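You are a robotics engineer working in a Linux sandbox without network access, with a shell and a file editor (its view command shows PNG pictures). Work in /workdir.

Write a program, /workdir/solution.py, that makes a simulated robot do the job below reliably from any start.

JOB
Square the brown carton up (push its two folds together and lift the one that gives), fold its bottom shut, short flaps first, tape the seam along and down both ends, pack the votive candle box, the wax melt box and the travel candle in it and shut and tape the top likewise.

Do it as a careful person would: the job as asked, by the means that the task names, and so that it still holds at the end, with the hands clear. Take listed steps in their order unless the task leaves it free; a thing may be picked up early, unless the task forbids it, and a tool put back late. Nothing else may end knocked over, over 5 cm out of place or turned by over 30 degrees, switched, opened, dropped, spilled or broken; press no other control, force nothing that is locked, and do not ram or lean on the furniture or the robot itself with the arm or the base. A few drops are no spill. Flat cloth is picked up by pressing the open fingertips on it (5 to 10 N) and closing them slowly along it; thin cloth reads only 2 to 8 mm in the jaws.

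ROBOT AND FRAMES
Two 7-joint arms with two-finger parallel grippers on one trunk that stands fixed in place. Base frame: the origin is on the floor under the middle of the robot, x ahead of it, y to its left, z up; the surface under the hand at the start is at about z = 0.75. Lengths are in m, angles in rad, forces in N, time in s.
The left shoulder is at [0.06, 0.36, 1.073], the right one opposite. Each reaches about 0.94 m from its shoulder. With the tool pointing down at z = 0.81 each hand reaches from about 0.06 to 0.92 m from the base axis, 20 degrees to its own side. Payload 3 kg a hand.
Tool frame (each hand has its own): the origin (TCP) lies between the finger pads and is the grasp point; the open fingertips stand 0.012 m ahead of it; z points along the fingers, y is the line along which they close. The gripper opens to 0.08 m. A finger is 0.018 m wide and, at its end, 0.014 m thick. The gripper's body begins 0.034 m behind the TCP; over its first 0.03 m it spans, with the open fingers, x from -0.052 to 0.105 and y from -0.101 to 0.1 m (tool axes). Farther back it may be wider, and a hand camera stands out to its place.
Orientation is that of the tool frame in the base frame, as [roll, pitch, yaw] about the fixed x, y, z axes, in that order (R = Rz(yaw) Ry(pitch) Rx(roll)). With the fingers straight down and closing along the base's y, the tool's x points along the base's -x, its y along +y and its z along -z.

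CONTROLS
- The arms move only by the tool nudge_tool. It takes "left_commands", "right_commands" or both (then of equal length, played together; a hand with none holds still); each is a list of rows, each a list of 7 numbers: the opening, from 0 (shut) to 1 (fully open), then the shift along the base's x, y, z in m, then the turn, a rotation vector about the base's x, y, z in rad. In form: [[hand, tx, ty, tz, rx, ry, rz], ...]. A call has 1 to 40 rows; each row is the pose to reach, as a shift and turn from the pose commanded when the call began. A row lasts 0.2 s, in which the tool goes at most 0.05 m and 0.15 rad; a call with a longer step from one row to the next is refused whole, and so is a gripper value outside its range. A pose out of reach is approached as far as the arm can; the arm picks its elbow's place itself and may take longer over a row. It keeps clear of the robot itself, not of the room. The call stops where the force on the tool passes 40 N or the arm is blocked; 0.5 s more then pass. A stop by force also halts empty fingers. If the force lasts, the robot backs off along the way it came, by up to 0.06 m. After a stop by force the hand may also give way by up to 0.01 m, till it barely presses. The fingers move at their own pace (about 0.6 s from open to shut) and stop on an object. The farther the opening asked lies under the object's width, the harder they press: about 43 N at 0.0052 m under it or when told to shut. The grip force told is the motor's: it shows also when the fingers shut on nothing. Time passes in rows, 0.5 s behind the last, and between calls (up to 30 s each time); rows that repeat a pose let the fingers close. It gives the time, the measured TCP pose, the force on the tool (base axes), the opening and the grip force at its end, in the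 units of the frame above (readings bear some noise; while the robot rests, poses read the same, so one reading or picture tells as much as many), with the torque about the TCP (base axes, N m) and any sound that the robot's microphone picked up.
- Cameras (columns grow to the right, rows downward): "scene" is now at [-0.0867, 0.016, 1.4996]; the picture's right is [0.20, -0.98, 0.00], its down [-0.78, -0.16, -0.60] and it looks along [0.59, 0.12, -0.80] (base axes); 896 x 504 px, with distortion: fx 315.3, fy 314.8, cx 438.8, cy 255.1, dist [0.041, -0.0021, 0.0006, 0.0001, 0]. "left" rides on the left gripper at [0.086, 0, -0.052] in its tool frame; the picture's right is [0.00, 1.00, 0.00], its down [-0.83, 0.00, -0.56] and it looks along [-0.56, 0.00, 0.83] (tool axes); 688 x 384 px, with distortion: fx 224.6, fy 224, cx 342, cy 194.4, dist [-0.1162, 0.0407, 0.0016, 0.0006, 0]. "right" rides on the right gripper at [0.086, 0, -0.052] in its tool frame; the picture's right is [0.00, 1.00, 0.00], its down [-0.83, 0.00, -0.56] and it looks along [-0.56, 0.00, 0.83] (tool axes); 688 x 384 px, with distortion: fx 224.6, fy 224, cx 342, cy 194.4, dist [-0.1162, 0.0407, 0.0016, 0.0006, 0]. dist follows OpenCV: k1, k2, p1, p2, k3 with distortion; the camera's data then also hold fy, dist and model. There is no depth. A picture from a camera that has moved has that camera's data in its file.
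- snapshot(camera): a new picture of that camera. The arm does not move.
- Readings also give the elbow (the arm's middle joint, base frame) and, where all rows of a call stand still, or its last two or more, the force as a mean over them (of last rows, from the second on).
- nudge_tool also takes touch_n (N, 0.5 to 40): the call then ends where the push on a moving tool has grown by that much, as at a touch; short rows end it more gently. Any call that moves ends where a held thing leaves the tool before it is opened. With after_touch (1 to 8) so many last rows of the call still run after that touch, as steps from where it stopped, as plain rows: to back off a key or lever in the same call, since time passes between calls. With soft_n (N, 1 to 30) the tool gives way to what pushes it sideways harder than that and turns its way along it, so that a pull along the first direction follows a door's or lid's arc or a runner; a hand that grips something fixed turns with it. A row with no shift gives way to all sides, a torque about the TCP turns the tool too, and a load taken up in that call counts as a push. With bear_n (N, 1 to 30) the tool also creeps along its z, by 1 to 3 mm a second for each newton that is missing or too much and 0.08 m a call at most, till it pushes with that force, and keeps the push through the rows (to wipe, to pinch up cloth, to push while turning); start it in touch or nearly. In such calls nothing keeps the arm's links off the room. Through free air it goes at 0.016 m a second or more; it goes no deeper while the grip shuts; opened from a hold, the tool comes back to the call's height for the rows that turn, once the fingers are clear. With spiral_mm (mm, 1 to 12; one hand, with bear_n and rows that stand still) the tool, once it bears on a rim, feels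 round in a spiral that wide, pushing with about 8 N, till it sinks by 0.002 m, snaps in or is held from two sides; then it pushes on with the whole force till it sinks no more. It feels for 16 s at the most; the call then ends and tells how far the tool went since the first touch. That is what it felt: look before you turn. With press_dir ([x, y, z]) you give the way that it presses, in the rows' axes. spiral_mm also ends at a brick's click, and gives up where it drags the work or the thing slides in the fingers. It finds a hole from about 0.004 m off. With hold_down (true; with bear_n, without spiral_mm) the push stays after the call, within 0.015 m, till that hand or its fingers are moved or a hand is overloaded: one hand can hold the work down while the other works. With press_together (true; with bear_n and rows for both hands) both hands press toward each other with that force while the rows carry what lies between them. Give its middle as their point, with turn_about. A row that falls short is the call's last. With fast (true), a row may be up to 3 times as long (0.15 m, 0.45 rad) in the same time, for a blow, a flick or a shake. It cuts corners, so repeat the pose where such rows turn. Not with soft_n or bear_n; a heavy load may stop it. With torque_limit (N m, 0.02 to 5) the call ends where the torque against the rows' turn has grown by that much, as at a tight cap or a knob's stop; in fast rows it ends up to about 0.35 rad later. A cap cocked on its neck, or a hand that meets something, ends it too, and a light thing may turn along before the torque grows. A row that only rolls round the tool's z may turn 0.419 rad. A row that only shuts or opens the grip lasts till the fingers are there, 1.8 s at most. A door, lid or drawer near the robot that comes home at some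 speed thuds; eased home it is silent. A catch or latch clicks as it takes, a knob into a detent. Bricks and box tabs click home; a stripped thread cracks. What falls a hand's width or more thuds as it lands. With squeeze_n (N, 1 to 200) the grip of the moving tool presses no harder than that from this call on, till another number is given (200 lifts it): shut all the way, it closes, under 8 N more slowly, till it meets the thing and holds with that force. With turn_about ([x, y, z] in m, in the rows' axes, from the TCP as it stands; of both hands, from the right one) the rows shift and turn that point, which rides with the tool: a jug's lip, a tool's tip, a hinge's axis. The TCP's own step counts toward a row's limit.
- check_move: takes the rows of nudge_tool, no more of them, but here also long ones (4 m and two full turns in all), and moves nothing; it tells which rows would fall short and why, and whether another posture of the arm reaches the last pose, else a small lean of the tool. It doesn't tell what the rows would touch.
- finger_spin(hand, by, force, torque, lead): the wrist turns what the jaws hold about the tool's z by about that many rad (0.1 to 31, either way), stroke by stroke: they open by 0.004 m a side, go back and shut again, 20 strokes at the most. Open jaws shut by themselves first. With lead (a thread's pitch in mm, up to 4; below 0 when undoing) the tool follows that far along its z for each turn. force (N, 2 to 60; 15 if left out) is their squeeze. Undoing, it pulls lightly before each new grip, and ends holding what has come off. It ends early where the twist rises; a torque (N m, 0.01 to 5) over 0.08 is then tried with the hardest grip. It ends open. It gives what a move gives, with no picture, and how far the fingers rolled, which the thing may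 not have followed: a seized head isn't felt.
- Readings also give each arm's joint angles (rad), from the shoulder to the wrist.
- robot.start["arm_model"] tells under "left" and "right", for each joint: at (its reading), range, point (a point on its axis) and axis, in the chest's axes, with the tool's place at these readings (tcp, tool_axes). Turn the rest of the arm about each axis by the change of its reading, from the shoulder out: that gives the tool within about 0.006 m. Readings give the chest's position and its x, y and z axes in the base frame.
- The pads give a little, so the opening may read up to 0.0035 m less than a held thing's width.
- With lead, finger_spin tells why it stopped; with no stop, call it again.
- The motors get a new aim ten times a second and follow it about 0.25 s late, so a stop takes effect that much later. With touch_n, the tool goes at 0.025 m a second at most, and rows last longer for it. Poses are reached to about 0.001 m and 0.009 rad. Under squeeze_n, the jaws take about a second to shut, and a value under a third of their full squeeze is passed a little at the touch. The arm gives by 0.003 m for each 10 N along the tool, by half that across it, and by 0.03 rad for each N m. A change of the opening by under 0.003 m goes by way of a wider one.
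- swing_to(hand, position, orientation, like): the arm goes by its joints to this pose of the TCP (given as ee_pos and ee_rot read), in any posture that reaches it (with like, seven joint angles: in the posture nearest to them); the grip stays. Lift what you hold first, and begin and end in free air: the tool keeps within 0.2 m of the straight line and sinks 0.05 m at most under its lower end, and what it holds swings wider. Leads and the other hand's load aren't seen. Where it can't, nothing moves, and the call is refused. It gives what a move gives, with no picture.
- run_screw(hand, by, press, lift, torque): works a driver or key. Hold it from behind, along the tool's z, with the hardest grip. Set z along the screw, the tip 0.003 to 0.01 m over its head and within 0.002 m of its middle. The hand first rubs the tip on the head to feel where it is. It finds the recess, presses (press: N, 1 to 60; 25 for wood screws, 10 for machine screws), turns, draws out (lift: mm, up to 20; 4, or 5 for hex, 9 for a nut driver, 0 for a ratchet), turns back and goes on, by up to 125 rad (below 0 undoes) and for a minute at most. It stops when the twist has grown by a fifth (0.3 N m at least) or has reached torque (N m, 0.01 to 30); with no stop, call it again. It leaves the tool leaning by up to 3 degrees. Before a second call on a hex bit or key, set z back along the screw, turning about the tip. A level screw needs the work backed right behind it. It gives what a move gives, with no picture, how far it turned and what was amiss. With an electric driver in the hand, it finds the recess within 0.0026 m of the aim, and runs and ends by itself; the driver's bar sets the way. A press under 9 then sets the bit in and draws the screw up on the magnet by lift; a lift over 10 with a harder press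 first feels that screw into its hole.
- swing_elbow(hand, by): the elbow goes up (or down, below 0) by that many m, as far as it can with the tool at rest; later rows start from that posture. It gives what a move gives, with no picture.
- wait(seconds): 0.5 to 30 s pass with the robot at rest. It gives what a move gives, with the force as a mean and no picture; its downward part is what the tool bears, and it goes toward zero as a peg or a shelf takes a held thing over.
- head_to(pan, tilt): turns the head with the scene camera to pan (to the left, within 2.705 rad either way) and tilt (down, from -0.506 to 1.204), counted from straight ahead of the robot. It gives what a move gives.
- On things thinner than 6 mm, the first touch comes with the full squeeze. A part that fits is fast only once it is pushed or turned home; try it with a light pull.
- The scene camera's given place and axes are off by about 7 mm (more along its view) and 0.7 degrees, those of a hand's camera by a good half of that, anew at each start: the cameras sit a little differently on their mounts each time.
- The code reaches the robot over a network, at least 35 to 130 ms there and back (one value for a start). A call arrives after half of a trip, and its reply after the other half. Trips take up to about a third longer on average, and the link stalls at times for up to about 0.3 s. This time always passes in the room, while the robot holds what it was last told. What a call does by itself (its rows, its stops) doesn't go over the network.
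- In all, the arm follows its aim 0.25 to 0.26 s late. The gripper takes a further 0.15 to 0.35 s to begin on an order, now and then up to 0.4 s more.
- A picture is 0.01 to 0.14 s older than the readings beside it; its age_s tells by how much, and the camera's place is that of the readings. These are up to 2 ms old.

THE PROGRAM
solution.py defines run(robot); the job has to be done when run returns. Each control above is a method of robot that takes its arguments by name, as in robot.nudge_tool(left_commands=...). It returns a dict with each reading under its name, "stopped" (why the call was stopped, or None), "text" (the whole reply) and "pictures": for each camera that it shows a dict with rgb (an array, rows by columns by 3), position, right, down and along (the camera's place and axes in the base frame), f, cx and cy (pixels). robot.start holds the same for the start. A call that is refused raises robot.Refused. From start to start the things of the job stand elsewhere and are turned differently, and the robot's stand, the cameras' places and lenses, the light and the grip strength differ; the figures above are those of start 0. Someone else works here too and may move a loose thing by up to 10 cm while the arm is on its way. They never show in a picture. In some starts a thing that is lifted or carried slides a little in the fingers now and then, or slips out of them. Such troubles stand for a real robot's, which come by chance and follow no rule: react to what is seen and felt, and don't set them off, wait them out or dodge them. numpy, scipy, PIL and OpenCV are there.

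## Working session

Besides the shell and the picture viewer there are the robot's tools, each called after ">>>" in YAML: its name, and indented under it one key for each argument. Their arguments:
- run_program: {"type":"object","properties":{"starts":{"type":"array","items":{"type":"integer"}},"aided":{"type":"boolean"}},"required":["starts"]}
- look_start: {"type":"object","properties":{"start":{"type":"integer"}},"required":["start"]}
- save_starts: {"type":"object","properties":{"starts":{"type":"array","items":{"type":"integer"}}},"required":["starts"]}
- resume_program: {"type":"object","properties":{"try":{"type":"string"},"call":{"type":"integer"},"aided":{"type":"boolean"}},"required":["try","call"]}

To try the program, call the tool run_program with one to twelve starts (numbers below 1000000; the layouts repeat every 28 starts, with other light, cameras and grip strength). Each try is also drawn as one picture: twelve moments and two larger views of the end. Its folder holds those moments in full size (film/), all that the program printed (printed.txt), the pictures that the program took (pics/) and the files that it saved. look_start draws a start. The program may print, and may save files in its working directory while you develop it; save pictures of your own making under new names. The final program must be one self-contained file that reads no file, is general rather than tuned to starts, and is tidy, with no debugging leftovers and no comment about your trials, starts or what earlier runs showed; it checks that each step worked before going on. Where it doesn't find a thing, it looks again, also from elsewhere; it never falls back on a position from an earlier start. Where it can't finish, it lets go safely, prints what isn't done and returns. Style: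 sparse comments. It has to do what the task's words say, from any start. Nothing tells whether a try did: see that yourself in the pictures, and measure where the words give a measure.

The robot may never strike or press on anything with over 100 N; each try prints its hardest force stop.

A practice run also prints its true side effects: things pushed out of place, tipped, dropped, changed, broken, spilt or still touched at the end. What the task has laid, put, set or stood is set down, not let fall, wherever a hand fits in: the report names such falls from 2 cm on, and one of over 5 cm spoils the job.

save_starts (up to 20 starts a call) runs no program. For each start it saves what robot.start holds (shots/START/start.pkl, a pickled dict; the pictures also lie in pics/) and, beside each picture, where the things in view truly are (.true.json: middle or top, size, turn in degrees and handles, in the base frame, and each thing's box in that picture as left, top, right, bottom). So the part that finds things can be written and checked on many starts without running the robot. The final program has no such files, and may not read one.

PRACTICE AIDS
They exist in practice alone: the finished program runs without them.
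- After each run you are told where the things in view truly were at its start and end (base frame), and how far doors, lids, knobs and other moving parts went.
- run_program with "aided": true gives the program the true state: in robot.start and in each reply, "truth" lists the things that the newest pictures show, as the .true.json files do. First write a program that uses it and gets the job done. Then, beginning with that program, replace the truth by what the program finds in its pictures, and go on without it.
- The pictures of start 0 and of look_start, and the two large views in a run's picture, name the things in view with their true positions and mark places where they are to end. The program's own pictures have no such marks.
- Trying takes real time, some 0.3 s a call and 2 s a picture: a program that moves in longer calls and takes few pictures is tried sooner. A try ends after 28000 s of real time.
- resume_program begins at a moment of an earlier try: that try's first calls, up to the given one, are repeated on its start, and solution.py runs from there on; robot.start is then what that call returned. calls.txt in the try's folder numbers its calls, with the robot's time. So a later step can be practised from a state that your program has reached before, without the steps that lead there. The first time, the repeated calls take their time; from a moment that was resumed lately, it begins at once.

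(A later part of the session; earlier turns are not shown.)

```bash
cd /workdir && cat src/d_view.py src/e_things.py
```

```text
# Colours as ranges of log(red / green), log(blue / green) and log(green), each counted from the table's.
COLOURS = {
    'table': ((-0.13, 0.17), (-0.17, 0.15), (-9, 9)),
    'card': ((0.28, 0.8), (-0.65, -0.04), (-9, 9)),
    'carton': ((0.26, 1.0), (-1.9, -0.02), (-9, 9)),
    'red': ((1.0, 9), (-0.45, 0.5), (-9, 9)),
    'green': ((-9, -0.17), (-0.8, 0.2), (-9, 9)),
    'purple': ((0.3, 9), (0.5, 9), (-9, 9)),
    'blue': ((-9, 0.1), (0.45, 9), (-9, 9)),
    'white': ((0.12, 0.38), (0.07, 0.34), (-0.35, 9))}
MOUNT_SPREAD = {'scene': [0.007] * 3 + [0.012] * 3, 'left': [0.004] * 3 + [0.007] * 3, 'right': [0.004] * 3 + [0.007] * 3}


class Camera:
    def __init__(self, name):
        self.name, self.mount, self.table = name, np.zeros(6), vec(-0.25, -0.23, 4.7)


class View:
    """A picture without its distortion; the balls are what hides the room in it."""

    def __init__(self, camera, picture, balls=()):
        self.camera, self.position = camera, np.array(picture['position'], float)
        self.axes = np.column_stack([picture['right'], picture['down'], picture['along']]).astype(float)
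        self.focal, self.middle = vec(picture['f'], picture['fy']), vec(picture['cx'], picture['cy'])
        K = np.array([[self.focal[0], 0, self.middle[0]], [0, self.focal[1], self.middle[1]], [0, 0, 1]])
        raw = np.ascontiguousarray(picture['rgb'])
        self.size = raw.shape[1::-1]
        maps = cv2.initUndistortRectifyMap(K, np.array(picture['dist'], float), None, K, self.size, cv2.CV_32FC1)
        self.rgb = cv2.remap(raw, *maps, cv2.INTER_CUBIC).astype(np.float32)
        clear = cv2.erode(cv2.remap(np.ones(raw.shape[:2], np.uint8), *maps, cv2.INTER_NEAREST), np.ones((5, 5)), borderValue=0)
        for centre, radius in balls:
            at, depth = self.project(centre)
            if depth > radius + 0.02 and np.abs(at).max() < 5000:
                slant = np.linalg.norm(centre - self.position) / depth
                cv2.circle(clear, tuple(map(int, at)), int(self.focal[0] * radius / depth * slant), 0, -1)
        self.clear = clear > 0
        log = np.log(cv2.GaussianBlur(self.rgb, (0, 0), 0.8) + 6)
        tone = np.dstack([log[..., 0] - log[..., 1], log[..., 2] - log[..., 1], log[..., 1]])
        like = (np.abs(tone - camera.table)[..., :2] < 0.16).all(-1) & self.clear
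        if like.sum() > 8000:
            camera.table = np.median(tone[like], 0)
        self.tone, self.masks = tone - camera.table, {}

    def mask(self, colour):
        if colour not in self.masks:
            if colour.startswith('not '):
                self.masks[colour] = ~self.mask(colour[4:]) & self.clear
            else:
                low, high = np.array(COLOURS[colour]).T
                self.masks[colour] = ((self.tone > low) & (self.tone < high)).all(-1) & self.clear
        return self.masks[colour]

    def project(self, points, mount=None):
        mount = self.camera.mount if mount is None else mount
        p = ((points - self.position) @ self.axes - mount[:3]) @ turn(mount[3:])
        return p[..., :2] / np.maximum(p[..., 2:], 1e-3) * self.focal + self.middle, p[..., 2]

    def pick(self, image, pixels):
        at = np.rint(np.clip(pixels, 0, np.subtract(self.size, 1))).astype(int)
        return image[at[..., 1], at[..., 0]]

    def shows(self, colour, points):
        """1 where a point shows the colour, -1 where it shows another, 0 where it is not in view."""
        return self.pick(2 * self.mask(colour).astype(np.int8) - self.clear, self.project(points)[0])

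    def cover(self, parts, margin=0.0):
        """The pixels that convex parts fill, but for a margin in metres."""
        cover, nearest = np.zeros(self.size[::-1], np.uint8), 9.0
        for part in parts:
            at, depth = self.project(part)
            if depth.min() > 0.015:
                cv2.fillConvexPoly(cover, cv2.convexHull(np.rint(at).astype(np.int32)), 1)
                nearest = min(nearest, depth.mean())
        return cv2.erode(cover, np.ones((2 * int(self.focal[0] * margin / nearest + 0.99) + 1,) * 2))

    def outline(self, parts):
        """Points on the outline of convex parts: two corner numbers and a share each, and their outward normals."""
        cover, found, first = np.zeros(self.size[::-1], np.uint8), [], 0
        for part in parts:
            at, depth = self.project(part)
            if depth.min() > 0.015:
                hull = cv2.convexHull(at.astype(np.float32), returnPoints=False).ravel()
                cv2.fillConvexPoly(cover, np.rint(at[hull] * 16).astype(np.int32), 1, shift=4)
                for i, j in zip(hull, np.roll(hull, -1)):
                    along = at[j] - at[i]
                    length = np.linalg.norm(along)
                    n = min(150, int(length / 4 + 0.75))
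                    found += [(first + i, first + j, (k + 0.5) / n, along[1] / length, -along[0] / length) for k in range(n)]
            first += len(part)
        found = np.reshape(found, (-1, 5))
        at = self.project(on_edges(np.vstack(parts), found))[0]
        free = (self.pick(cover, at + 2 * found[:, 3:]) == 0) & (self.pick(cover, at + 4 * found[:, 3:]) == 0)
        keep = free & self.pick(self.clear, at)
        return found[keep], at[keep]

    def edges(self, parts, inside, outside, reach):
        """For points of the outline, the nearest place where the one colour gives way to the other."""
        found, at = self.outline(parts)
        if not len(found):
            return found, at, 0
        normal, offsets = found[:, None, 3:], np.arange(-reach - 4, reach + 5)
        line = at[:, None] + normal * offsets[:, None]
        a, b = self.pick(self.mask(inside), line) * 1.0, self.pick(self.mask(outside), line) * 1.0
        step = sum(a[:, 4 - k:len(offsets) - 4 - k] + b[:, 4 + k:len(offsets) - 4 + k] for k in (1, 2, 3, 4))
        best = np.argmax(step - np.abs(offsets[4:-4]) * 0.8 / reach, 1)
        line = (at + normal[:, 0] * (best - reach)[:, None])[:, None] + normal * np.arange(-3.5, 3.6, 0.5)[:, None]
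        colour = cv2.remap(self.rgb, line.astype(np.float32), None, cv2.INTER_LINEAR)
        near, far = colour[:, :3].mean(1), colour[:, -3:].mean(1)
        mix = np.einsum('nki,ni->nk', colour - far[:, None], near - far) / (((near - far) ** 2).sum(1, keepdims=True) + 1)
        edge = line[:, 0] + normal[:, 0] * (0.5 * np.clip(mix, 0, 1).sum(1) - 0.25)[:, None]
        keep = step[np.arange(len(best)), best] >= 6
        return found[keep], edge[keep], len(found)


def on_edges(corners, found):
    a, b = corners[found[:, 0].astype(int)], corners[found[:, 1].astype(int)]
    return a + (b - a) * found[:, 2:3]


class Model:
    """A thing's looks: convex parts that depend on some values, set down at x, y and yaw."""

    def __init__(self, parts, inside, outside=None, values=(), spread=()):
        self.parts, self.inside, self.outside = parts, inside, outside or 'not ' + inside
        self.values, self.spread, self.play = np.array(values, float), np.array(spread, float), (0.03, 0.03, 0.3)

    def placed(self, state):
        frame = Frame(*state[:3])
        return [frame.o + part @ frame.R.T for part in self.parts(*state[3:])]

    def sample(self, count=60):
        rng, parts = np.random.default_rng(1), self.parts(*self.values)
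        sizes = np.array([np.sort(np.ptp(part, axis=0))[1:].prod() for part in parts])
        return np.vstack([rng.dirichlet(np.full(len(part), 1.2 / len(part)), int(np.ceil(count * size / sizes.sum()))) @ part
                          for part, size in zip(parts, sizes)])


class Fit:
    """The states of some models that best explain their outlines; cameras that are named are set right as well."""

    def __init__(self, views, models, frames, cameras=(), reaches=(14, 7, 4)):
        start = np.concatenate([[*f.o[:2], f.yaw, *m.values] for m, f in zip(models, frames)] + [np.zeros(6)] * len(cameras))
        spread = np.concatenate([[*m.play, *m.spread] for m in models] + [MOUNT_SPREAD[c.name] for c in cameras])
        cuts = np.cumsum([3 + len(m.values) for m in models] + [6] * len(cameras))[:-1]

        def misses(x, pairs):
            blocks = np.split(start + x * spread, cuts)
            corners = [np.vstack(m.placed(state)) for m, state in zip(models, blocks)]
            mounts = dict(zip(cameras, blocks[len(models):]))
            return np.concatenate([((view.project(on_edges(corners[k], found), mounts.get(view.camera))[0] - edge) * found[:, 3:]).sum(1)
                                   for view, k, found, edge, _ in pairs])

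        x = np.zeros(len(start))
        x[len(x) - 6 * len(cameras):] = np.ravel([c.mount / MOUNT_SPREAD[c.name] for c in cameras])
        for reach in reaches:
            states = np.split(start + x * spread, cuts)
            pairs = [(view, k, *view.edges(m.placed(states[k]), m.inside, m.outside, reach)) for view in views for k, m in enumerate(models)]
            for scale in (reach / 2, reach / 3, reach / 5, reach / 5):
                miss = misses(x, pairs)
                J = np.column_stack([(misses(x + 1e-3 * e, pairs) - miss) / 1e-3 for e in np.eye(len(x))])
                weight = 0.25 / (1 + (miss / scale) ** 2) ** 2
                H = J.T @ (J * weight[:, None]) + np.eye(len(x))
                x = x - np.linalg.solve(H, J.T @ (weight * miss) + x)
            states = np.split(start + x * spread, cuts)
            for camera, mount in zip(cameras, states[len(models):]):
                camera.mount = mount
        self.states = states[:len(models)]
        self.frame, self.values = Frame(*states[0][:3]), states[0][3:]
        self.doubt = (np.sqrt(np.diag(np.linalg.inv(H))) * spread)[:3]
        self.count = int((np.abs(misses(x, pairs)) < 1.5).sum())
        self.agree = self.count / max(1, sum(len(pair[2]) for pair in pairs))
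        self.found = self.count / max(1, sum(pair[4] for pair in pairs))
        self.pairs = pairs  # DEV


def vacant(views, parts, margin):
    """The share of where the parts should be that shows the bare table."""
    covers = [(view.cover(parts, margin) > 0) & view.clear for view in views]
    return max([0.0] + [view.mask('table')[cover].sum() / (cover.sum() + 60) for view, cover in zip(views, covers)])


def search(views, clues, places, yaws):
    """Tries points (colour, points, weight) at each place and yaw; gives the marks by yaw and place."""
    marks = np.zeros((len(yaws), len(places)))
    for k, yaw in enumerate(yaws):
        for colour, points, weight in clues:
            at = places[:, None] + points @ turn(EZ, yaw).T
            seen = np.array([view.shows(colour, at) for view in views])
            marks[k] += weight * ((seen > 0).sum(0) / np.maximum(np.abs(seen).sum(0), 1)).mean(1)
    return marks


def best_place(views, clues, places, yaws):
    marks = search(views, clues, places, yaws)
    k, i = np.unravel_index(np.argmax(marks), marks.shape)
    return Frame(*places[i, :2], yaws[k]), marks[k, i]


def grid(frame, xs, ys, step):
    x, y = np.meshgrid(np.arange(xs[0], xs[1] + 1e-6, step), np.arange(ys[0], ys[1] + 1e-6, step))
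    return frame.o + np.column_stack([x.ravel(), y.ravel()]) @ frame.R[:, :2].T


def box(xs, ys, zs):
    return np.array([(x, y, z) for x in xs for y in ys for z in zs], float)


def drum(x, y, radius, zs):
    return np.array([(x + radius * np.cos(a), y + radius * np.sin(a), z) for a in np.arange(20) * np.pi / 10 for z in zs])


def flat_parts():
    """The flat carton's walls and flaps; the fold that stays is at +y, the bottom flaps are at -x."""
    def panel(half, *ends):
        return np.vstack([box(both(half), (y,), (z - CARD / 2, z + CARD / 2)) for y, z in ends])
    return [part for long, short, end in ((0.048, 0.048, FOLD), (0.1183, 0.1145, FOLD - 0.003)) for part in (
        panel(long, (end, 0.002), (-0.03, 0.002)), panel(short, (-0.03, 0.002), (-end, 0.002)),
        panel(short, (end, 0.006), (0.03, 0.0105)), panel(long, (0.03, 0.0105), (-end, 0.0105)))]


def gun_parts():
    """The red handle and hub of the tape gun lying on its side, from the place where it is held."""
    section = [(y * (0.0065 + 0.0045 * np.cos(a)), GUN_MIDDLE + z * (0.0103 + 0.0045 * np.sin(a)))
               for y in (-1, 1) for z in (-1, 1) for a in (0, np.pi / 4, np.pi / 2)]
    return [np.array([(x, y, z) for x in (-0.1225, 0.0047) for y, z in section]), drum(0.0646, 0.0266, 0.0383, (0.053,))]


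# How the carton may stand: the turn from upright, and whether the lower flaps are shut.
STANCES = {'tube': (turn(EY, -np.pi / 2) @ turn(EZ, np.pi / 2), False), 'inverted': (np.eye(3), False),
           'side': (turn(EY, np.pi / 2), True), 'upright': (np.eye(3), True)}


def carton_parts(stance, shear, *angles):
    """The squared carton: its walls and its upper flaps (left, right, far, near), then the lower ones."""
    R, shut = STANCES[stance]
    parts = [box(both(HALF_LONG + CARD / 2), both(HALF_WIDE + CARD / 2), (-TALL / 2 - shut * CARD / 2, TALL / 2 - CARD / 2))]
    hinges = [(EY, HALF_WIDE, 0.099, TALL / 2), (-EY, HALF_WIDE, 0.099, TALL / 2),
              (EX, HALF_LONG, 0.067, TALL / 2 - CARD), (-EX, HALF_LONG, 0.067, TALL / 2 - CARD)]
    for k, angle in enumerate(angles):
        (out, half, width, height), up = hinges[k % 4], EZ if k < 4 else -EZ
        axes = [up * np.cos(angle) - out * np.sin(angle), np.cross(up, out), up * np.sin(angle) + out * np.cos(angle)]
        parts.append(out * half + up * height + box((0, FLAP), both(width), both(CARD / 2)) @ axes)
    parts = [(part + np.outer(part[:, 1], EX * np.tan(shear))) @ R.T for part in parts]
    lift = {'tube': HALF_WIDE + CARD / 2, 'side': HALF_LONG + CARD / 2}.get(stance, RIM.get(stance, 0) - TALL / 2)
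    return [part + EZ * lift for part in parts]


def carton_model(stance, flaps):
    if stance == 'flat':
        return FLAT
    lower = [] if STANCES[stance][1] else [0] * 4
    values, spread = [0, *flaps] + lower, [3, 8, 8, 8, 8] + [2] * len(lower)
    return Model(lambda *v: carton_parts(stance, *v), 'carton', 'table', np.multiply(values, DEG), np.multiply(spread, DEG))


FLAT = Model(flat_parts, 'card', 'table')
GUN = Model(gun_parts, 'red')
GOODS = {'votive candle box': ('green', (0.09, 0.046, 0.04)), 'wax melt box': ('purple', (0.085, 0.05, 0.028)),
         'travel candle': ('blue', (0.056, 0.056, 0.04))}


def goods_model(name):
    colour, (long, wide, tall) = GOODS[name]
    return Model(lambda: [drum(0, 0, wide / 2, (0, tall)) if long == wide else box(both(long / 2), both(wide / 2), (0, tall))], colour)


def find_table(views):
    """The table's front left corner, with x along its depth."""
    cells = grid(Frame(0, 0, 0), (0.1, 1.4), (-0.9, 1.0), 0.005)
    seen = np.array([view.shows('table', cells) for view in views])
    green = ((seen > 0).sum(0) > 0.4 * np.abs(seen).sum(0)).reshape(-1, len(np.unique(cells[:, 0])))
    green = cells[ndimage.binary_opening(green, iterations=3).ravel()]
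    if len(green) < 3000:
        raise Failed('the table is not in view')

    def sharpness(yaw):
        depth = green @ turn(EZ, yaw)[:, 0]
        return np.maximum(0, 0.03 - np.abs(depth - np.percentile(depth, 0.1))).sum()

    yaw = max(np.arange(-65, 65, 0.5) * DEG, key=sharpness)
    local = green @ turn(EZ, yaw)
    return Frame(*(turn(EZ, yaw) @ vec(np.percentile(local[:, 0], 0.3) - 0.002, np.percentile(local[:, 1], 99.9) + 0.005, 0))[:2], yaw)


def find_leaflets(views, table):
    """The standing leaflets, by the middle of their front foot."""
    ys = np.linspace(-0.2, 0.2, 14)
    face = np.array([(0.364 * z, y, z) for y in ys for z in (0.006, 0.012)] + [(0.364 * z, y, z) for y in both(0.203) for z in (0.03, 0.06, 0.09)])
    around = np.array([(-0.01, y, 0) for y in ys] + [(x, y, 0) for y in both(0.222) for x in (-0.005, 0.005, 0.015)])
    clues, found = [('white', face, 1), ('white', around, -1)], []
    places, yaws = grid(table, (0.2, 0.66), (-1.5, -0.15), 0.01), table.yaw + np.arange(-16, 17, 2) * DEG
    marks = search(views, clues, places, yaws)
    while marks.max() > 0.33 and len(found) < 3:
        k, i = np.unravel_index(np.argmax(marks), marks.shape)
        rough = Frame(*places[i, :2], yaws[k])
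        found.append(best_place(views, clues, grid(rough, both(0.012), both(0.03), 0.003), rough.yaw + np.arange(-3, 4) * DEG)[0])
        found[-1].mark = marks.max()  # DEV
        marks[:, np.abs(rough.local(places)[:, 1]) < 0.4] = 0
    return found


def find_flat(views, places):
    ring = np.array([(x, y, 0) for x in both(0.13) for y in np.linspace(-0.16, 0.16, 8)] + [(x, y, 0) for y in both(0.182) for x in np.linspace(-0.11, 0.11, 6)])
    inner = np.array([(x, y, 0.01) for x in np.linspace(-0.105, 0.105, 6) for y in np.linspace(-0.157, 0.157, 8)])
    return best_place(views, [('card', inner, 1), ('card', ring, -0.5)], places, np.arange(-90, 90, 6) * DEG)


def slot_side(views, frame):
    """Positive if the dark slots between the flaps lie toward the frame's +y."""
    def darkest(view, y):
        points = np.array([[frame.at(x, y + dy, 0.011) for x in (-0.1, -0.085, -0.07, 0.07, 0.085, 0.1)] for dy in np.linspace(-0.012, 0.012, 17)])
        at = view.project(points)[0]
        light = view.pick(view.tone[..., 2], at)
        return ((np.median(light, 0) - light.min(0)) * view.pick(view.clear, at).all(0)).mean()
    return sum(darkest(view, 0.03) - darkest(view, -0.03) for view in views)


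def find(views, model, places, yaws):
    return best_place(views, [(model.inside, model.sample(), 1)], places, yaws)


def find_clutter(views, table, known):
    """Blocks over the parts of the table that something covers which is none of the known parts."""
    step, xs, ys = 0.01, (0.02, 0.68), (-1.5, -0.03)
    cells = grid(table, xs, ys, step)
    free, covered = np.zeros(len(cells), bool), np.zeros(len(cells), bool)
    for view in views:
        seen, explained = view.shows('table', cells), view.cover(known)
        free |= seen > 0
        covered |= (seen < 0) & (view.pick(cv2.dilate(explained, np.ones((11, 11))), view.project(cells)[0]) == 0)
    taken = (covered & ~free).reshape(-1, int(round((xs[1] - xs[0]) / step)) + 1)
    labels = ndimage.label(ndimage.binary_opening(taken, np.ones((4, 4))))[0]
    return [Block(table, xs[0] + step * vec(cols.start - 1, cols.stop), ys[0] + step * vec(rows.start - 1, rows.stop), (0, 0.12))
            for rows, cols in ndimage.find_objects(labels)]


def blocks_of(name, frame):
    if name in GOODS:
        long, wide, tall = GOODS[name][1]
        return [Block(frame, both(long / 2), both(wide / 2), (0, tall))]
    if name == 'tape gun':
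        return [Block(frame, (-0.127, 0.023), (-0.012, 0.03), (0, 0.045)), Block(frame, (0.011, 0.119), (-0.027, 0.081), (0, 0.056)),
                Block(frame, (0.013, 0.181), (-0.045, 0), (0, 0.058))]
    if name == 'leaflet':
        return [Block(frame, (0, 0.193), both(0.21), (0, 0.265), 0.364)]
    return [Block(frame, (-1, 1), (-0.005, 1), (-1, 2)), Block(frame, (-1, 1), (-0.082, 1), (0.205, 0.27)), Block(frame, (0.7, 2), (-3, 1), (-1, 2))]


def corners_of(block):
    low, high = block.middle - block.half, block.middle + block.half
    corners = box(*zip(low, high))
    corners[:, 0] -= np.sign(corners[:, 0] - block.middle[0]) * block.taper * corners[:, 2]
    return block.frame.o + corners @ block.frame.R.T
```

```bash
cd /workdir && cat src/h_eyes.py; cat runs/058_start9/log.txt | tail -40; ls runs/058_start9/ runs/058_start9/pics | head -60
```

```text
STANCE_SIZES = {'flat': (0.1185, FOLD, 0.013), 'tube': (0.1185, 0.104, 0.148), 'inverted': (0.106, 0.076, 0.238),
                'side': (0.1185, 0.076, 0.207), 'upright': (0.106, 0.076, 0.17)}


def carton_block(sight):
    x, y, z = STANCE_SIZES[sight.stance]
    if sight.stance in RIM:
        y = max(y, HALF_WIDE - FLAP * np.sin(min(sight.flaps[:2]) * DEG))
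        z -= FLAP * (1 - np.cos(np.clip(min(sight.flaps), 0, 90) * DEG))
    return Block(sight.frame, both(x), both(y), (0, z))


class Eyes:
    """Keeps track of where the things are, and tells the rig what stands in the room."""

    def __init__(self, rig):
        self.rig, self.cameras = rig, {name: Camera(name) for name in ('scene', *SIDES)}
        self.models = {'tape gun': GUN, **{name: goods_model(name) for name in GOODS}}
        self.at, self.views, self.leaflets, self.panels = {}, [], [], []
        self.table = self.places = self.sight = self.carton = self.alarm = None

    def view(self, name, picture=None):
        rig, balls = self.rig, []
        for side in SIDES:
            at, radius = rig.body(Way(side, None, rig.width(side) / 0.08, None, rig.load[side]), rig.joints(side))
            balls += list(zip(at, radius))[(len(LINKS) + len(HAND)) * (side == name):]
        if picture is None:
            reply = rig.robot.snapshot(camera=name)
            note_snap(rig, reply)  # DEV
            picture = reply['pictures'][name]
        return View(self.cameras[name], picture, balls)

    def look(self, *names):
        self.views = [self.view(name) for name in names or self.cameras]
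        return self.views

    def look_at(self, f):
        f = Frame(*f.o[:2], np.clip(wrap(f.yaw, np.pi / 2), -0.3, 0.3))
        first, second = sorted(SIDES, key=lambda side: OUT[side] * f.local(self.rig.aimed[side][0])[1])
        for side in first, second:
            with suppress(Unreachable):
                self.rig.enter(look_ways(f, side), (), beside=side == second)
        return self.look()

    def note(self, name, frame):
        self.at[name], self.rig.room[name] = frame, blocks_of(name, frame)
        note_thing(self.rig, name, frame)  # DEV

    def lose(self, name, side):
        """A thing that has left a hand is to be sought under it."""
        self.at[name] = Frame(*self.rig.aimed[side][0][:2], self.at[name].yaw)

    def note_carton(self, sight, values=()):
        self.sight, self.carton, self.rig.room['carton'] = sight, sight.frame, [carton_block(sight)]
        self.panels = carton_model(sight.stance, sight.flaps).placed([*self.carton.o[:2], self.carton.yaw, *values])
        if sight.stance != 'flat':
            self.panels[:1] = self.panels[0][[[0, 1, 2, 3], [4, 5, 6, 7], [0, 1, 4, 5], [2, 3, 6, 7]]]

    def seek(self, name, views, places):
        """Looks for the gun or one of the goods among some places."""
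        model = self.models[name]
        yaws = np.arange(0, 360, 12) if name == 'tape gun' else np.arange(0, 180, 20 if 'box' in name else 180)
        frame, mark = find(views, model, places, yaws * DEG)
        if mark > 0.4:
            fit = Fit(views, [model], [frame])
            note_fit(name, fit, mark)  # DEV
            if fit.found > 0.3 and fit.count > 12:
                return fit.frame

    def find_again(self, name, views):
        """Finds a thing where it was, or near by."""
        last = self.at[name]
        fit = Fit(views, [self.models[name]], [last])
        note_fit(name, fit)  # DEV
        if fit.found > 0.55 and fit.agree > 0.75 and fit.count > 20:
            return fit.frame
        return self.seek(name, views, grid(last, both(0.14), both(0.14), 0.012))

    def locate(self, name, views=None, sides=SIDES):
        """Finds a thing anew, from other places if need be, and tells how far it is from where it was thought to be."""
        last = self.at.get(name)
        views = views or self.views
        frame = (last and self.find_again(name, views)) or self.seek(name, views, self.places)
        for spot in self.lookouts(last):
            if frame:
                break
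            frame = self.seek(name, self.look_over(spot, sides), self.places)
        if not frame:
            raise Failed(f'the {name} is nowhere to be seen')
        self.note(name, frame if not last or name == 'tape gun' else frame.facing(last.yaw, np.pi if 'box' in name else 1e-6))
        return self.at[name].off(last, 0.04) if last else 1.0

    def lookouts(self, last):
        spots = [self.table.moved(x, y) for x, y in ((0.2, -0.2), (0.38, -0.25), (0.2, -0.5), (0.2, -0.8), (0.38, -0.75))]
        return [last] + sorted(spots, key=lambda spot: np.linalg.norm(spot.o - last.o)) if last else spots

    def look_over(self, spot, sides=SIDES):
        """Pictures of a spot from the hand that reaches it better, and from the head."""
        def ways(side):
            toward = unit((self.rig.arm[side].points[1] - spot.o) * [1, 1, 0])
            return [Way(side, [(spot.o + toward * back + EZ * height, leaning(turn(EZ, by * DEG) @ toward, 0))], self.rig.grip[side])
                    for back, height in ((0.05, 0.3), (0.15, 0.33), (-0.04, 0.33)) for by in (0, 50, -50)]
        free = [side for side in sides[::1 if spot.o[1] > 0 else -1] if not self.rig.load[side]]
        try:
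            return self.look(self.rig.enter([way for side in free for way in ways(side)], (), len(sides) < 2).side, 'scene')
        except Unreachable:
            return self.look()

    def note_leaflets(self, views):
        self.leaflets = find_leaflets(views, self.table)
        self.rig.room['leaflets'] = [block for frame in self.leaflets for block in blocks_of('leaflet', frame)]

    def survey(self):
        """Finds the table and all that is on it, and sets the cameras right against each other."""
        first = [self.view(name, picture) for name, picture in self.rig.robot.start['pictures'].items()]
        self.table = find_table(first)
        self.rig.room['walls'] = blocks_of('walls', self.table)
        self.note_leaflets(first)
        self.places = grid(self.table, (0.02, 0.66), (-1.3, -0.03), 0.015)
        flat, mark = find_flat(first, self.places)
        middle = flat if mark > 0.4 else self.table.moved(0.22, -0.5)
        views = self.look_at(Frame(min(middle.o[0], 0.6), np.clip(middle.o[1], -0.3, 0.15), 0))
        flat, mark = find_flat(views, self.places)
        for spot in self.lookouts(None):
            if mark < 0.4:
                views = views + self.look_over(spot)
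                flat, mark = find_flat(views, self.places)
        if mark < 0.4:
            raise Failed('the flat carton is nowhere to be seen')
        found = {name: self.seek(name, views, self.places) or self.seek(name, first, self.places) for name in self.models}
        found = {name: frame for name, frame in found.items() if frame}
        fit = Fit(first + views, [FLAT, *map(self.models.get, found)], [flat, *found.values()], list(self.cameras.values()), (16, 10, 6, 4))
        note_fit('all', fit)  # DEV
        for name, state in zip(found, fit.states[1:]):
            self.note(name, Frame(*state))
        self.note_carton(Sight('flat', fit.frame.moved(yaw=np.pi * (slot_side(views, fit.frame) < 0))))
        note_box(self.rig, 'flat', self.carton, [])  # DEV
        self.note_leaflets(first + views)
        for name in self.models:
            if name not in found:
                self.locate(name)
        known = [corners_of(block) for name, blocks in self.rig.room.items() if name != 'walls' for block in blocks]
        self.rig.room['clutter'] = find_clutter(first + views, self.table, known)
        note_room(self)  # DEV

    def fit_carton(self, views, guess):
        model = carton_model(guess.stance, guess.flaps)
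        fit = Fit(views, [model], [guess.frame])
        if fit.found < (0.6 if model is FLAT else 0.3) or fit.agree < 0.72:
            places = grid(guess.frame, both(0.14), both(0.14), 0.012)
            if model is FLAT:
                starts = [find_flat(views, places)[0].facing(guess.frame.yaw)]
            else:
                starts = [find(views, model, places, [guess.frame.yaw + by * DEG])[0] for by in (0, -20, 20, -45, 45)]
            fit = max([fit] + [Fit(views, [model], [start]) for start in starts], key=lambda fit: fit.count)
        note_fit(guess.stance, fit)  # DEV
        return fit

    def see_carton(self, guesses, misses=0):
        """Finds the carton anew, as the one of the guesses that fits best, and notices what else has been moved."""
        self.rig.room['carton'] = [carton_block(guess) for guess in guesses]
        views = self.look_at(guesses[0].frame.moved(*0.06 * bool(misses) * vec(-np.sin(2 * misses), np.cos(2 * misses))))
        fit, guess = max(((self.fit_carton(views, guess), guess) for guess in guesses), key=lambda pair: pair[0].count * pair[0].agree)
        if fit.found < 0.25 or fit.agree < 0.6:
            raise Failed('the carton does not stand as it should')
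        self.note_carton(Sight(guess.stance, fit.frame, tuple(fit.values[1:5] / DEG) or guess.flaps), fit.values)
        note_box(self.rig, guess.stance, self.carton, fit.values)  # DEV
        for name, model in self.models.items():
            last = self.at.get(name)
            if name in self.rig.room and vacant(views, model.placed([*last.o[:2], last.yaw]), 0.003) > 0.4:
                self.locate(name, views)

    def see_shut(self, guesses):
        """Measures the carton while the left hand holds it shut."""
        views = self.look('scene', 'right')
        fits = [Fit(views, [carton_model(guess.stance, guess.flaps)], [guess.frame]) for guess in guesses]
        for fit in fits: note_fit('shut', fit); print('   ', fit.frame, fit.doubt, (fit.values[:5] / DEG).round())  # DEV
        if max(fit.count for fit in fits) > 1.2 * fits[0].count + 10:
            raise Failed('the flaps are not shut')
        if fits[0].agree > 0.7 and fits[0].doubt[:2].max() < 0.002:
            self.note_carton(guesses[0]._replace(frame=fits[0].frame), fits[0].values)
        else:
            self.note_carton(guesses[0])
        note_box(self.rig, guesses[0].stance, self.carton, fits[0].values)  # DEV

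    def check_carton(self, *cameras):
        """A last look before the hands close in; it sounds the alarm once for each place."""
        if not (self.alarm and self.alarm.off(self.carton) < 0.006):
            share = vacant(self.look('scene', *cameras), self.panels, 0.006)
            print(f'  vacant {share:.3f}')  # DEV
            if share > 0.03:
                self.alarm = self.carton
                raise Failed('the carton has been moved')
  vacant 0.001
222 held L 0,-1,5 R -1,-1,0 Bl91 Br91 sq87 @9,1,-1.3
234 right 45 L 0,0,5 R 1,-1,5 Bf45 Bl92 Br91 sq87 @9,0,-1.3
244 right shut L 0,1,0 R -2,-1,9 B= sq87 @8,1,-0.7
257 left 62 L 1,-2,5 R 1,2,10 B= Bk62 sq87 @8,2,-0.7
263 seam held L -1,0,17 R 1,0,0 B= sq87 @8,1,-0.7
    (0.4769, 0.1025, 0.6) [0.0008 0.0008 0.0119] [ 1. 90. 90. 90. 90.]
    (0.4747, 0.1030, 1.7) [0.0037 0.0012 0.025 ] [ 0. 45. 45. 50. 50.]
    (0.4747, 0.1030, 1.7) [0.0037 0.0012 0.025 ] [ 0. -1. 45. 50. 50.]
263 SEE inverted (0.4769, 0.1025, 0.6) err -2,0,-1.1 v 1 90 90 90 90 [shut n67 a0.84 f0.36; shut n66 a0.80 f0.42; shut n66 a0.80 f0.43] B= sq87
271 SEE tape (0.4319, -0.2322, 5.3) err -1,0,0.3 [tape n216 a0.98 f0.95]
276 at gun L -2,0,18 R 0,0,0 B= sq87 @2,-0,-1.4
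282 gun 0.0220 20.0 L 0,0,18 R 0,0,-5 B= sq87 @2,-0,-1.4
free 91 F [ 0.5 -0.1 -0.6] T [ 0.07  0.08 -0.01] w 22.0 rips 0 @2,-0,1.1
low F [ 0.1 -0.3 -0.6] T [0.07 0.09 0.  ] w 22.0 rips 0 @2,-0,1.1
2.5 at -0.4 F [ 1.8 -0.8  0.1] T [ 0.1  -0.22  0.08] w 22.0 rips 0 @2,-0,1.1
   0.012 F [ 3.1 -1.2 -0.2] T [ 0.09 -0.29  0.18] w 22.0 rips 0 @2,-0,1.1
   0.024 F [ 2.2 -0.3  0.2] T [ 0.08 -0.28  0.13] w 22.0 rips 0 @2,-0,1.1
   0.036 F [ 2.6 -0.3 -1.1] T [ 0.07 -0.18  0.11] w 22.0 rips 0 @2,-0,1.1
off F [ 0.4 -0.7 -1.6] T [ 0.12  0.09 -0.02] w 22.0 rips 0 @2,-0,1.1
low F [ 0.  -0.2 -0.3] T [0.09 0.07 0.01] w 22.0 rips 0 @2,-0,1.1
4 at -5.5 F [ 3.6 -0.6 -0.6] T [ 0.07 -0.45  0.23] w 22.2 rips 0 @2,-0,1.1
   0.012 F [ 3.2 -0.9 -1.3] T [ 0.09 -0.39  0.18] w 22.3 rips 0 @2,-0,1.1
   0.024 F [ 2.6 -1.4 -0.2] T [ 0.07 -0.35  0.15] w 22.3 rips 0 @2,-0,1.1
   0.036 F [ 2.8  0.1 -0.4] T [ 0.04 -0.32  0.18] w 22.3 rips 0 @2,-0,1.1
off F [-0.5 -0.3 -0.4] T [ 0.12  0.07 -0.03] w 21.8 rips 0 @2,-0,1.1
low F [-0.6 -1.  -1.1] T [ 0.1   0.09 -0.01] w 21.8 rips 0 @2,-0,1.1
5.5 at -10.9 F [ 4.7 -1.2 -0.7] T [ 0.01 -0.53  0.18] w 22.5 rips 0 @2,-0,1.1
   0.012 F [ 3.1 -0.8 -0.4] T [ 0.07 -0.38  0.14] w 22.6 rips 0 @2,-0,1.1
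   0.024 F [ 3.1 -1.  -0.5] T [ 0.08 -0.41  0.2 ] w 22.6 rips 0 @2,-0,1.1
   0.036 F [ 3.  -1.2 -1. ] T [ 0.08 -0.4   0.17] w 22.6 rips 0 @2,-0,1.1
off F [-0.2 -0.7 -0.1] T [ 0.04  0.04 -0.03] w 22.1 rips 0 @2,-0,1.1
low F [ 0.1 -0.3 -0.1] T [ 0.08  0.1  -0.03] w 22.1 rips 0 @2,-0,1.1
runs/058_start9/:
calls.txt
film
film.png
log.txt
pics
printed.txt
solution.py

runs/058_start9/pics:
133_right.json
133_right.png
135_scene.json
135_scene.png
136_left.json
136_left.png
160_scene.json
160_scene.png
161_right.json
161_right.png
165_right.json
165_right.png
166_scene.json
166_scene.png
171_right.json
171_right.png
178_right.json
178_right.png
179_scene.json
179_scene.png
```

View /workdir/v/a.png

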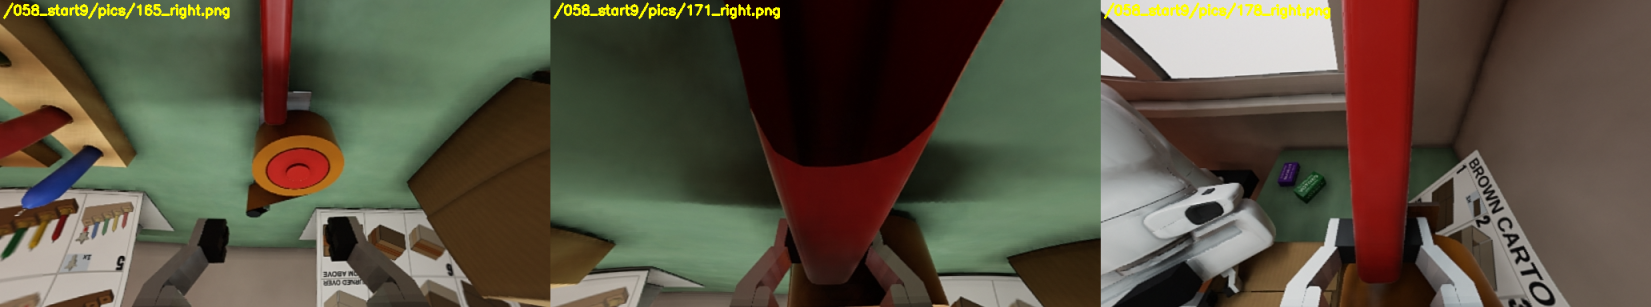

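```bash
cd /workdir && sed -n 160,185p runs/058_start9/calls.txt | cut -c1-220; cat crop.py | head -20; ls runs/058_start9/film; cat runs/058_start9/pics/178_right.json
```

```text
160 303.6 s nudge_tool
161 304.4 s nudge_tool
162 305.1 s nudge_tool
163 306.8 s wait
164 308.1 s nudge_tool
165 309.6 s wait
166 310.8 s nudge_tool
167 312.4 s wait
168 313.7 s nudge_tool
169 315.2 s wait
170 316.3 s nudge_tool
171 317.9 s wait
172 318.9 s nudge_tool
173 320.5 s wait
174 321.3 s nudge_tool
175 322.1 s nudge_tool
176 322.9 s nudge_tool
177 323.7 s nudge_tool
178 324.5 s nudge_tool
179 325.3 s nudge_tool
180 326.1 s nudge_tool
181 326.9 s nudge_tool
182 327.7 s nudge_tool
183 328.6 s nudge_tool
184 330.1 s wait
185 331.4 s nudge_tool
import cv2, sys, numpy as np
# crop.py x0 y0 x1 y1 scale cols files...
x0,y0,x1,y1=map(int,sys.argv[1:5]); s=float(sys.argv[5]); cols=int(sys.argv[6])
ims=[cv2.resize(cv2.imread(f)[y0:y1,x0:x1],None,fx=s,fy=s,interpolation=cv2.INTER_CUBIC) for f in sys.argv[7:]]
while len(ims)%cols: ims.append(ims[0]*0)
im=np.vstack([np.hstack(ims[i:i+cols]) for i in range(0,len(ims),cols)])
cv2.imwrite('/workdir/v/a.png',(255*(im/255.)**0.7).astype(np.uint8))
00_0s.png
01_50s.png
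02_75s.png
03_92s.png
04_110s.png
05_136s.png
06_176s.png
07_212s.png
08_245s.png
09_272s.png
10_325s.png
11_377s.png
{"position": [0.6446, 0.0669, 1.2328], "right": [0.9998, 0.0123, -0.0193], "down": [-0.0048, -0.713, -0.7011], "along": [-0.0224, 0.701, -0.7128], "f": 224.6, "cx": 342.0, "cy": 194.4, "fy": 224.0, "dist": [-0.1162, 0.0407, 0.0016, 0.0006, 0], "model": "radial", "age_s": 0.127}
```

View /workdir/runs/058_start9/pics/179_scene.png

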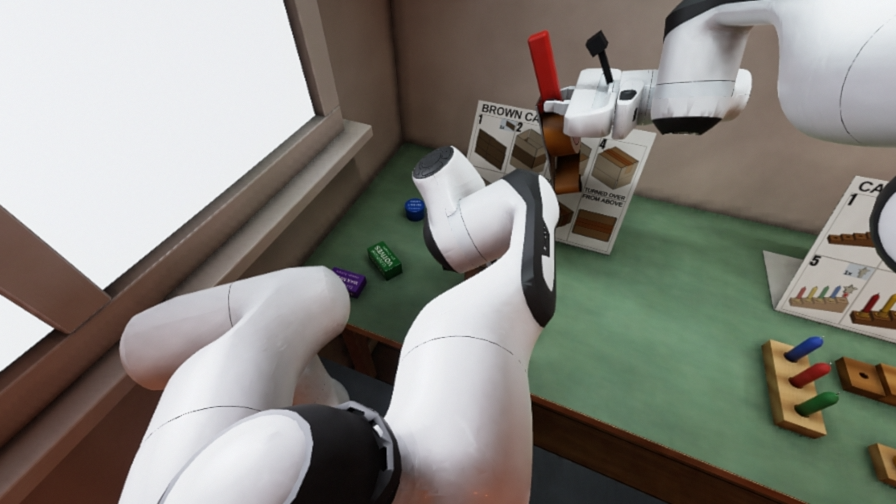

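```bash
cd /workdir && sed -n 128,152p runs/058_start9/calls.txt | cut -c1-100 | tr '\n' ';'; echo; for r in 057_start9 057_start33; do echo == $r; grep -n -A32 ' gun 0' runs/$r/log.txt | head -44 | cut -c1-150; done
```

```text
128 251.2 s nudge_tool;129 256.7 s nudge_tool;130 260.3 s nudge_tool;131 261.7 s nudge_tool;132 263.3 s nudge_tool;133 263.4 s snapshot;134 263.7 s snapshot;135 266.5 s nudge_tool;136 270.6 s swing_to;137 271.4 s nudge_tool;138 271.6 s snapshot;139 271.7 s snapshot;140 273.4 s nudge_tool;141 275.3 s nudge_tool;142 276.3 s nudge_tool;143 278.0 s nudge_tool;144 278.1 s snapshot;145 279.6 s nudge_tool;146 281.8 s nudge_tool;147 287.0 s swing_to;148 290.0 s swing_to;149 291.6 s nudge_tool;150 291.7 s snapshot;151 291.8 s snapshot;152 294.5 s wait;
== 057_start9
59:279 gun 0.0219 19.5 L -1,1,16 R 0,0,-4 B= sq87 @2,-0,-1.1
60-282   glide:485 r0 r[ -45 -333  260] L 0,0,17 R 0,0,-5 B= sq87 @2,-0,-1.1
61-283   glide:485 r0 r[ -45 -333  362] L -1,0,17 R 0,0,-4 B= sq87 @2,-0,-1.1
62-285   glide:485 r0 r[ -12 -287  384] L -1,0,17 R 0,0,-5 B= sq87 @2,-0,-1.1
63-286   glide:485 r0 r[  29 -227  382] L -2,0,17 R 0,0,-4 B= sq87 @2,-0,-1.1
64-288   glide:485 r0 r[  71 -166  384] L -1,-1,18 R 2,-1,-4 B= sq87 @2,-0,-1.1
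65-290   glide:485 r0 r[ 111 -108  383] L -2,0,17 R 0,0,-3 B= sq87 @2,-0,-1.1
66-291   glide:485 r0 r[151 -49 384] L 0,-1,16 R -1,0,-4 B= sq87 @2,-0,-1.1
67-293   glide:485 r0 r[186  -1 382] L -1,0,17 R 1,0,-4 B= sq87 @2,-0,-1.1
68-  held [ 0.9698 -0.9563 -0.0948] [-13.7711   0.283 ] 14 0.67
69-296   tape:1945 r0 r[186  -2 295] L -1,0,18 R 1,0,-3 B= sq87 @2,-0,1.3
70-297   tape:1945 r0 r[186   0 279] L 0,0,16 R 0,0,-4 B= sq87 @2,-0,1.3
71-298   bear:374 r0 r[182  -1 278] L -1,0,17 R 0,1,-5 B= sq87 @2,-0,1.3
72-298   bear:374 r0 r[178  -1 278] L -1,0,17 R 0,0,-4 B= sq87 @2,-0,1.3
73-299   bear:374 r0 r[174  -1 278] L 0,-1,17 R 1,0,-4 B= sq87 @2,-0,1.3
74-300   bear:374 r0 r[170  -1 279] L -1,0,18 R 3,1,-4 B= sq87 @2,-0,1.3
75-301   bear:374 r0 r[170  -2 279] L -2,0,17 R 3,1,-4 B= sq87 @2,-0,1.3
76-302   bear:374 r0 r[168  -2 278] L -1,0,17 R 4,0,-4 B= sq87 @2,-0,1.3
77-302   bear:374 r0 r[168  -2 278] L -2,0,18 R 4,0,-4 B= sq87 @2,-0,1.3
78-303   bear:374 r0 r[167  -2 279] L -2,0,17 R 3,0,-5 B= sq87 @2,-0,1.3
79-304   bear:374 r0 r[166  -2 279] L -2,0,18 R 5,1,-4 B= sq87 @2,-0,1.3
80-304 far wall -0.0065 98 38 L -2,0,18 R 5,1,-4 B= sq87 @2,-0,1.3
81-306   tape:1949 r0 r[165  -2 299] L -2,0,16 R 4,1,-5 B= sq87 @2,-0,1.3
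82-307   tape:1949 r0 r[165  -1 317] L -1,0,17 R 3,1,-3 B= sq87 @2,-0,1.3
83-309   tape:1949 r0 r[158  -1 332] L -2,0,17 R 3,0,-4 B= sq87 @2,-0,1.3
84-310   tape:1949 r0 r[143   0 341] L -1,0,17 R 4,0,-2 B= sq87 @2,-0,1.3
85-312   tape:1949 r0 r[126  -1 346] L -1,0,16 R 4,0,-2 B= sq87 @2,-0,1.3
86-313   tape:1949 r0 r[115   0 348] L -2,1,18 R 6,1,-3 B= sq87 @2,-0,1.3
87-314   bear:374 r0 r[115   0 347] L -1,-1,17 R 5,0,0 B= sq87 @2,-0,1.3
88-315   bear:374 r0 r[116   0 346] L 0,-1,17 R 5,0,3 B= sq87 @2,-0,1.3
89-315 top -0.0079 rips 0 L 0,-1,17 R 5,0,3 B= sq87 @2,-0,1.3
90-316   tape:1953 r1 r[ 92  -1 345] L -1,0,16 R 5,0,-1 B= sq87 @2,-0,1.3
91-318   tape:1953 r1 r[ 68  -2 346] L -1,0,16 R 7,0,0 B= sq87 @2,0,1.3
== 057_start33
59:299 gun 0.0218 30.6 L 0,0,16 R 0,0,-3 B= sq87 @3,-4,-0.7
60-302   glide:485 r0 r[ -81 -277  263] L 1,0,15 R -1,0,-4 B= sq87 @3,-4,-0.7
61-304   glide:485 r0 r[ -80 -276  368] L 0,0,15 R 0,0,-4 B= sq87 @3,-4,-0.7
62-306   glide:485 r0 r[ -46 -239  387] L 0,0,15 R 0,0,-4 B= sq87 @3,-4,-0.7
63-308   glide:485 r0 r[  -1 -189  388] L 0,0,15 R 1,0,-4 B= sq87 @3,-4,-0.7
64-310   glide:485 r0 r[  43 -140  387] L -1,0,16 R 0,0,-5 B= sq87 @3,-4,-0.7
65-312   glide:485 r0 r[ 86 -90 389] L 0,0,16 R 0,0,-4 B= sq87 @3,-4,-0.7
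66-313   glide:485 r0 r[131 -40 388] L -2,0,16 R 0,0,-4 B= sq87 @3,-4,-0.7
67-315   glide:485 r0 r[165   0 388] L 0,0,16 R 0,0,-4 B= sq87 @3,-4,-0.7
68-  held [-3.47   -0.7605 -0.1117] [-0.532   0.2909] 66 0.77
69-317   glide:485 r0 r[165   0 393] L 0,0,16 R 0,0,-4 B= sq87 @3,-4,-0.7
70-  held [-3.9548 -1.0843 -0.4388] [-0.3191  0.3851] 61 0.79
71-320   tape:1945 r0 r[165  -1 306] L -1,0,15 R 0,0,-4 B= sq87 @3,-4,-0.7
72-321   tape:1945 r0 r[165   0 288] L -1,0,16 R 1,1,-4 B= sq87 @3,-4,-0.7
73-322   bear:374 r0 r[162   0 288] L -1,0,15 R 0,1,-5 B= sq87 @3,-4,-0.7
74-323   bear:374 r0 r[157   0 288] L 0,0,15 R 0,0,-4 B= sq87 @3,-4,-0.7
75-324   bear:374 r0 r[153  -1 289] L 0,-1,15 R 3,-1,-4 B= sq87 @3,-4,-0.7
76-324   bear:374 r0 r[153  -1 288] L 0,0,15 R 4,-1,-4 B= sq87 @3,-4,-0.7
77-325   bear:374 r0 r[152  -1 288] L -1,0,16 R 4,0,-4 B= sq87 @3,-4,-1.1
78-326   bear:374 r0 r[151  -1 288] L 0,-1,16 R 2,0,-4 B= sq87 @3,-4,-1.1
79-327   bear:374 r0 r[150  -2 288] L 0,0,16 R 4,0,-5 B= sq87 @3,-4,-1.1
80-327 far wall -0.0015 91 38 L 0,0,16 R 4,0,-5 B= sq87 @3,-4,-1.1
81-328   tape:1949 r1 r[149  -2 307] L -2,0,16 R 5,0,-4 B= sq87 @2,-4,-0.7
82-330   tape:1949 r2 r[149  -1 327] L -2,0,16 R 4,0,-4 B= sq87 @2,-4,-0.7
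83-331   tape:1949 r3 r[141  -1 343] L -1,0,16 R 3,0,-2 B= sq87 @2,-4,-0.7
84-333   tape:1949 r3 r[127  -1 352] L -1,0,16 R 2,0,0 B= sq87 @2,-4,-0.7
85-334   tape:1949 r3 r[117  -1 353] L -1,0,16 R 0,1,0 B= sq87 @2,-4,-0.7
86-335   bear:374 r3 r[117   0 353] L 0,0,16 R 2,0,3 B= sq87 @3,-4,-1.1
87-335 top -0.0048 rips 3 L 0,0,16 R 2,0,3 B= sq87 @3,-4,-1.1
88-337   tape:1953 r4 r[ 94   0 352] L 0,-1,16 R 2,-1,4 B= sq87 @3,-4,-1.1
89-338   tape:1953 r5 r[ 70   0 352] L 0,0,15 R 1,0,6 B= sq87 @2,-4,-0.7
90-340   tape:1953 r6 r[ 46   0 353] L 0,0,15 R 1,-1,6 B= sq87 @2,-4,-0.7
91-341   tape:1953 r6 r[ 36   0 353] L 0,0,16 R 1,0,4 B= sq87 @2,-4,-0.7
```

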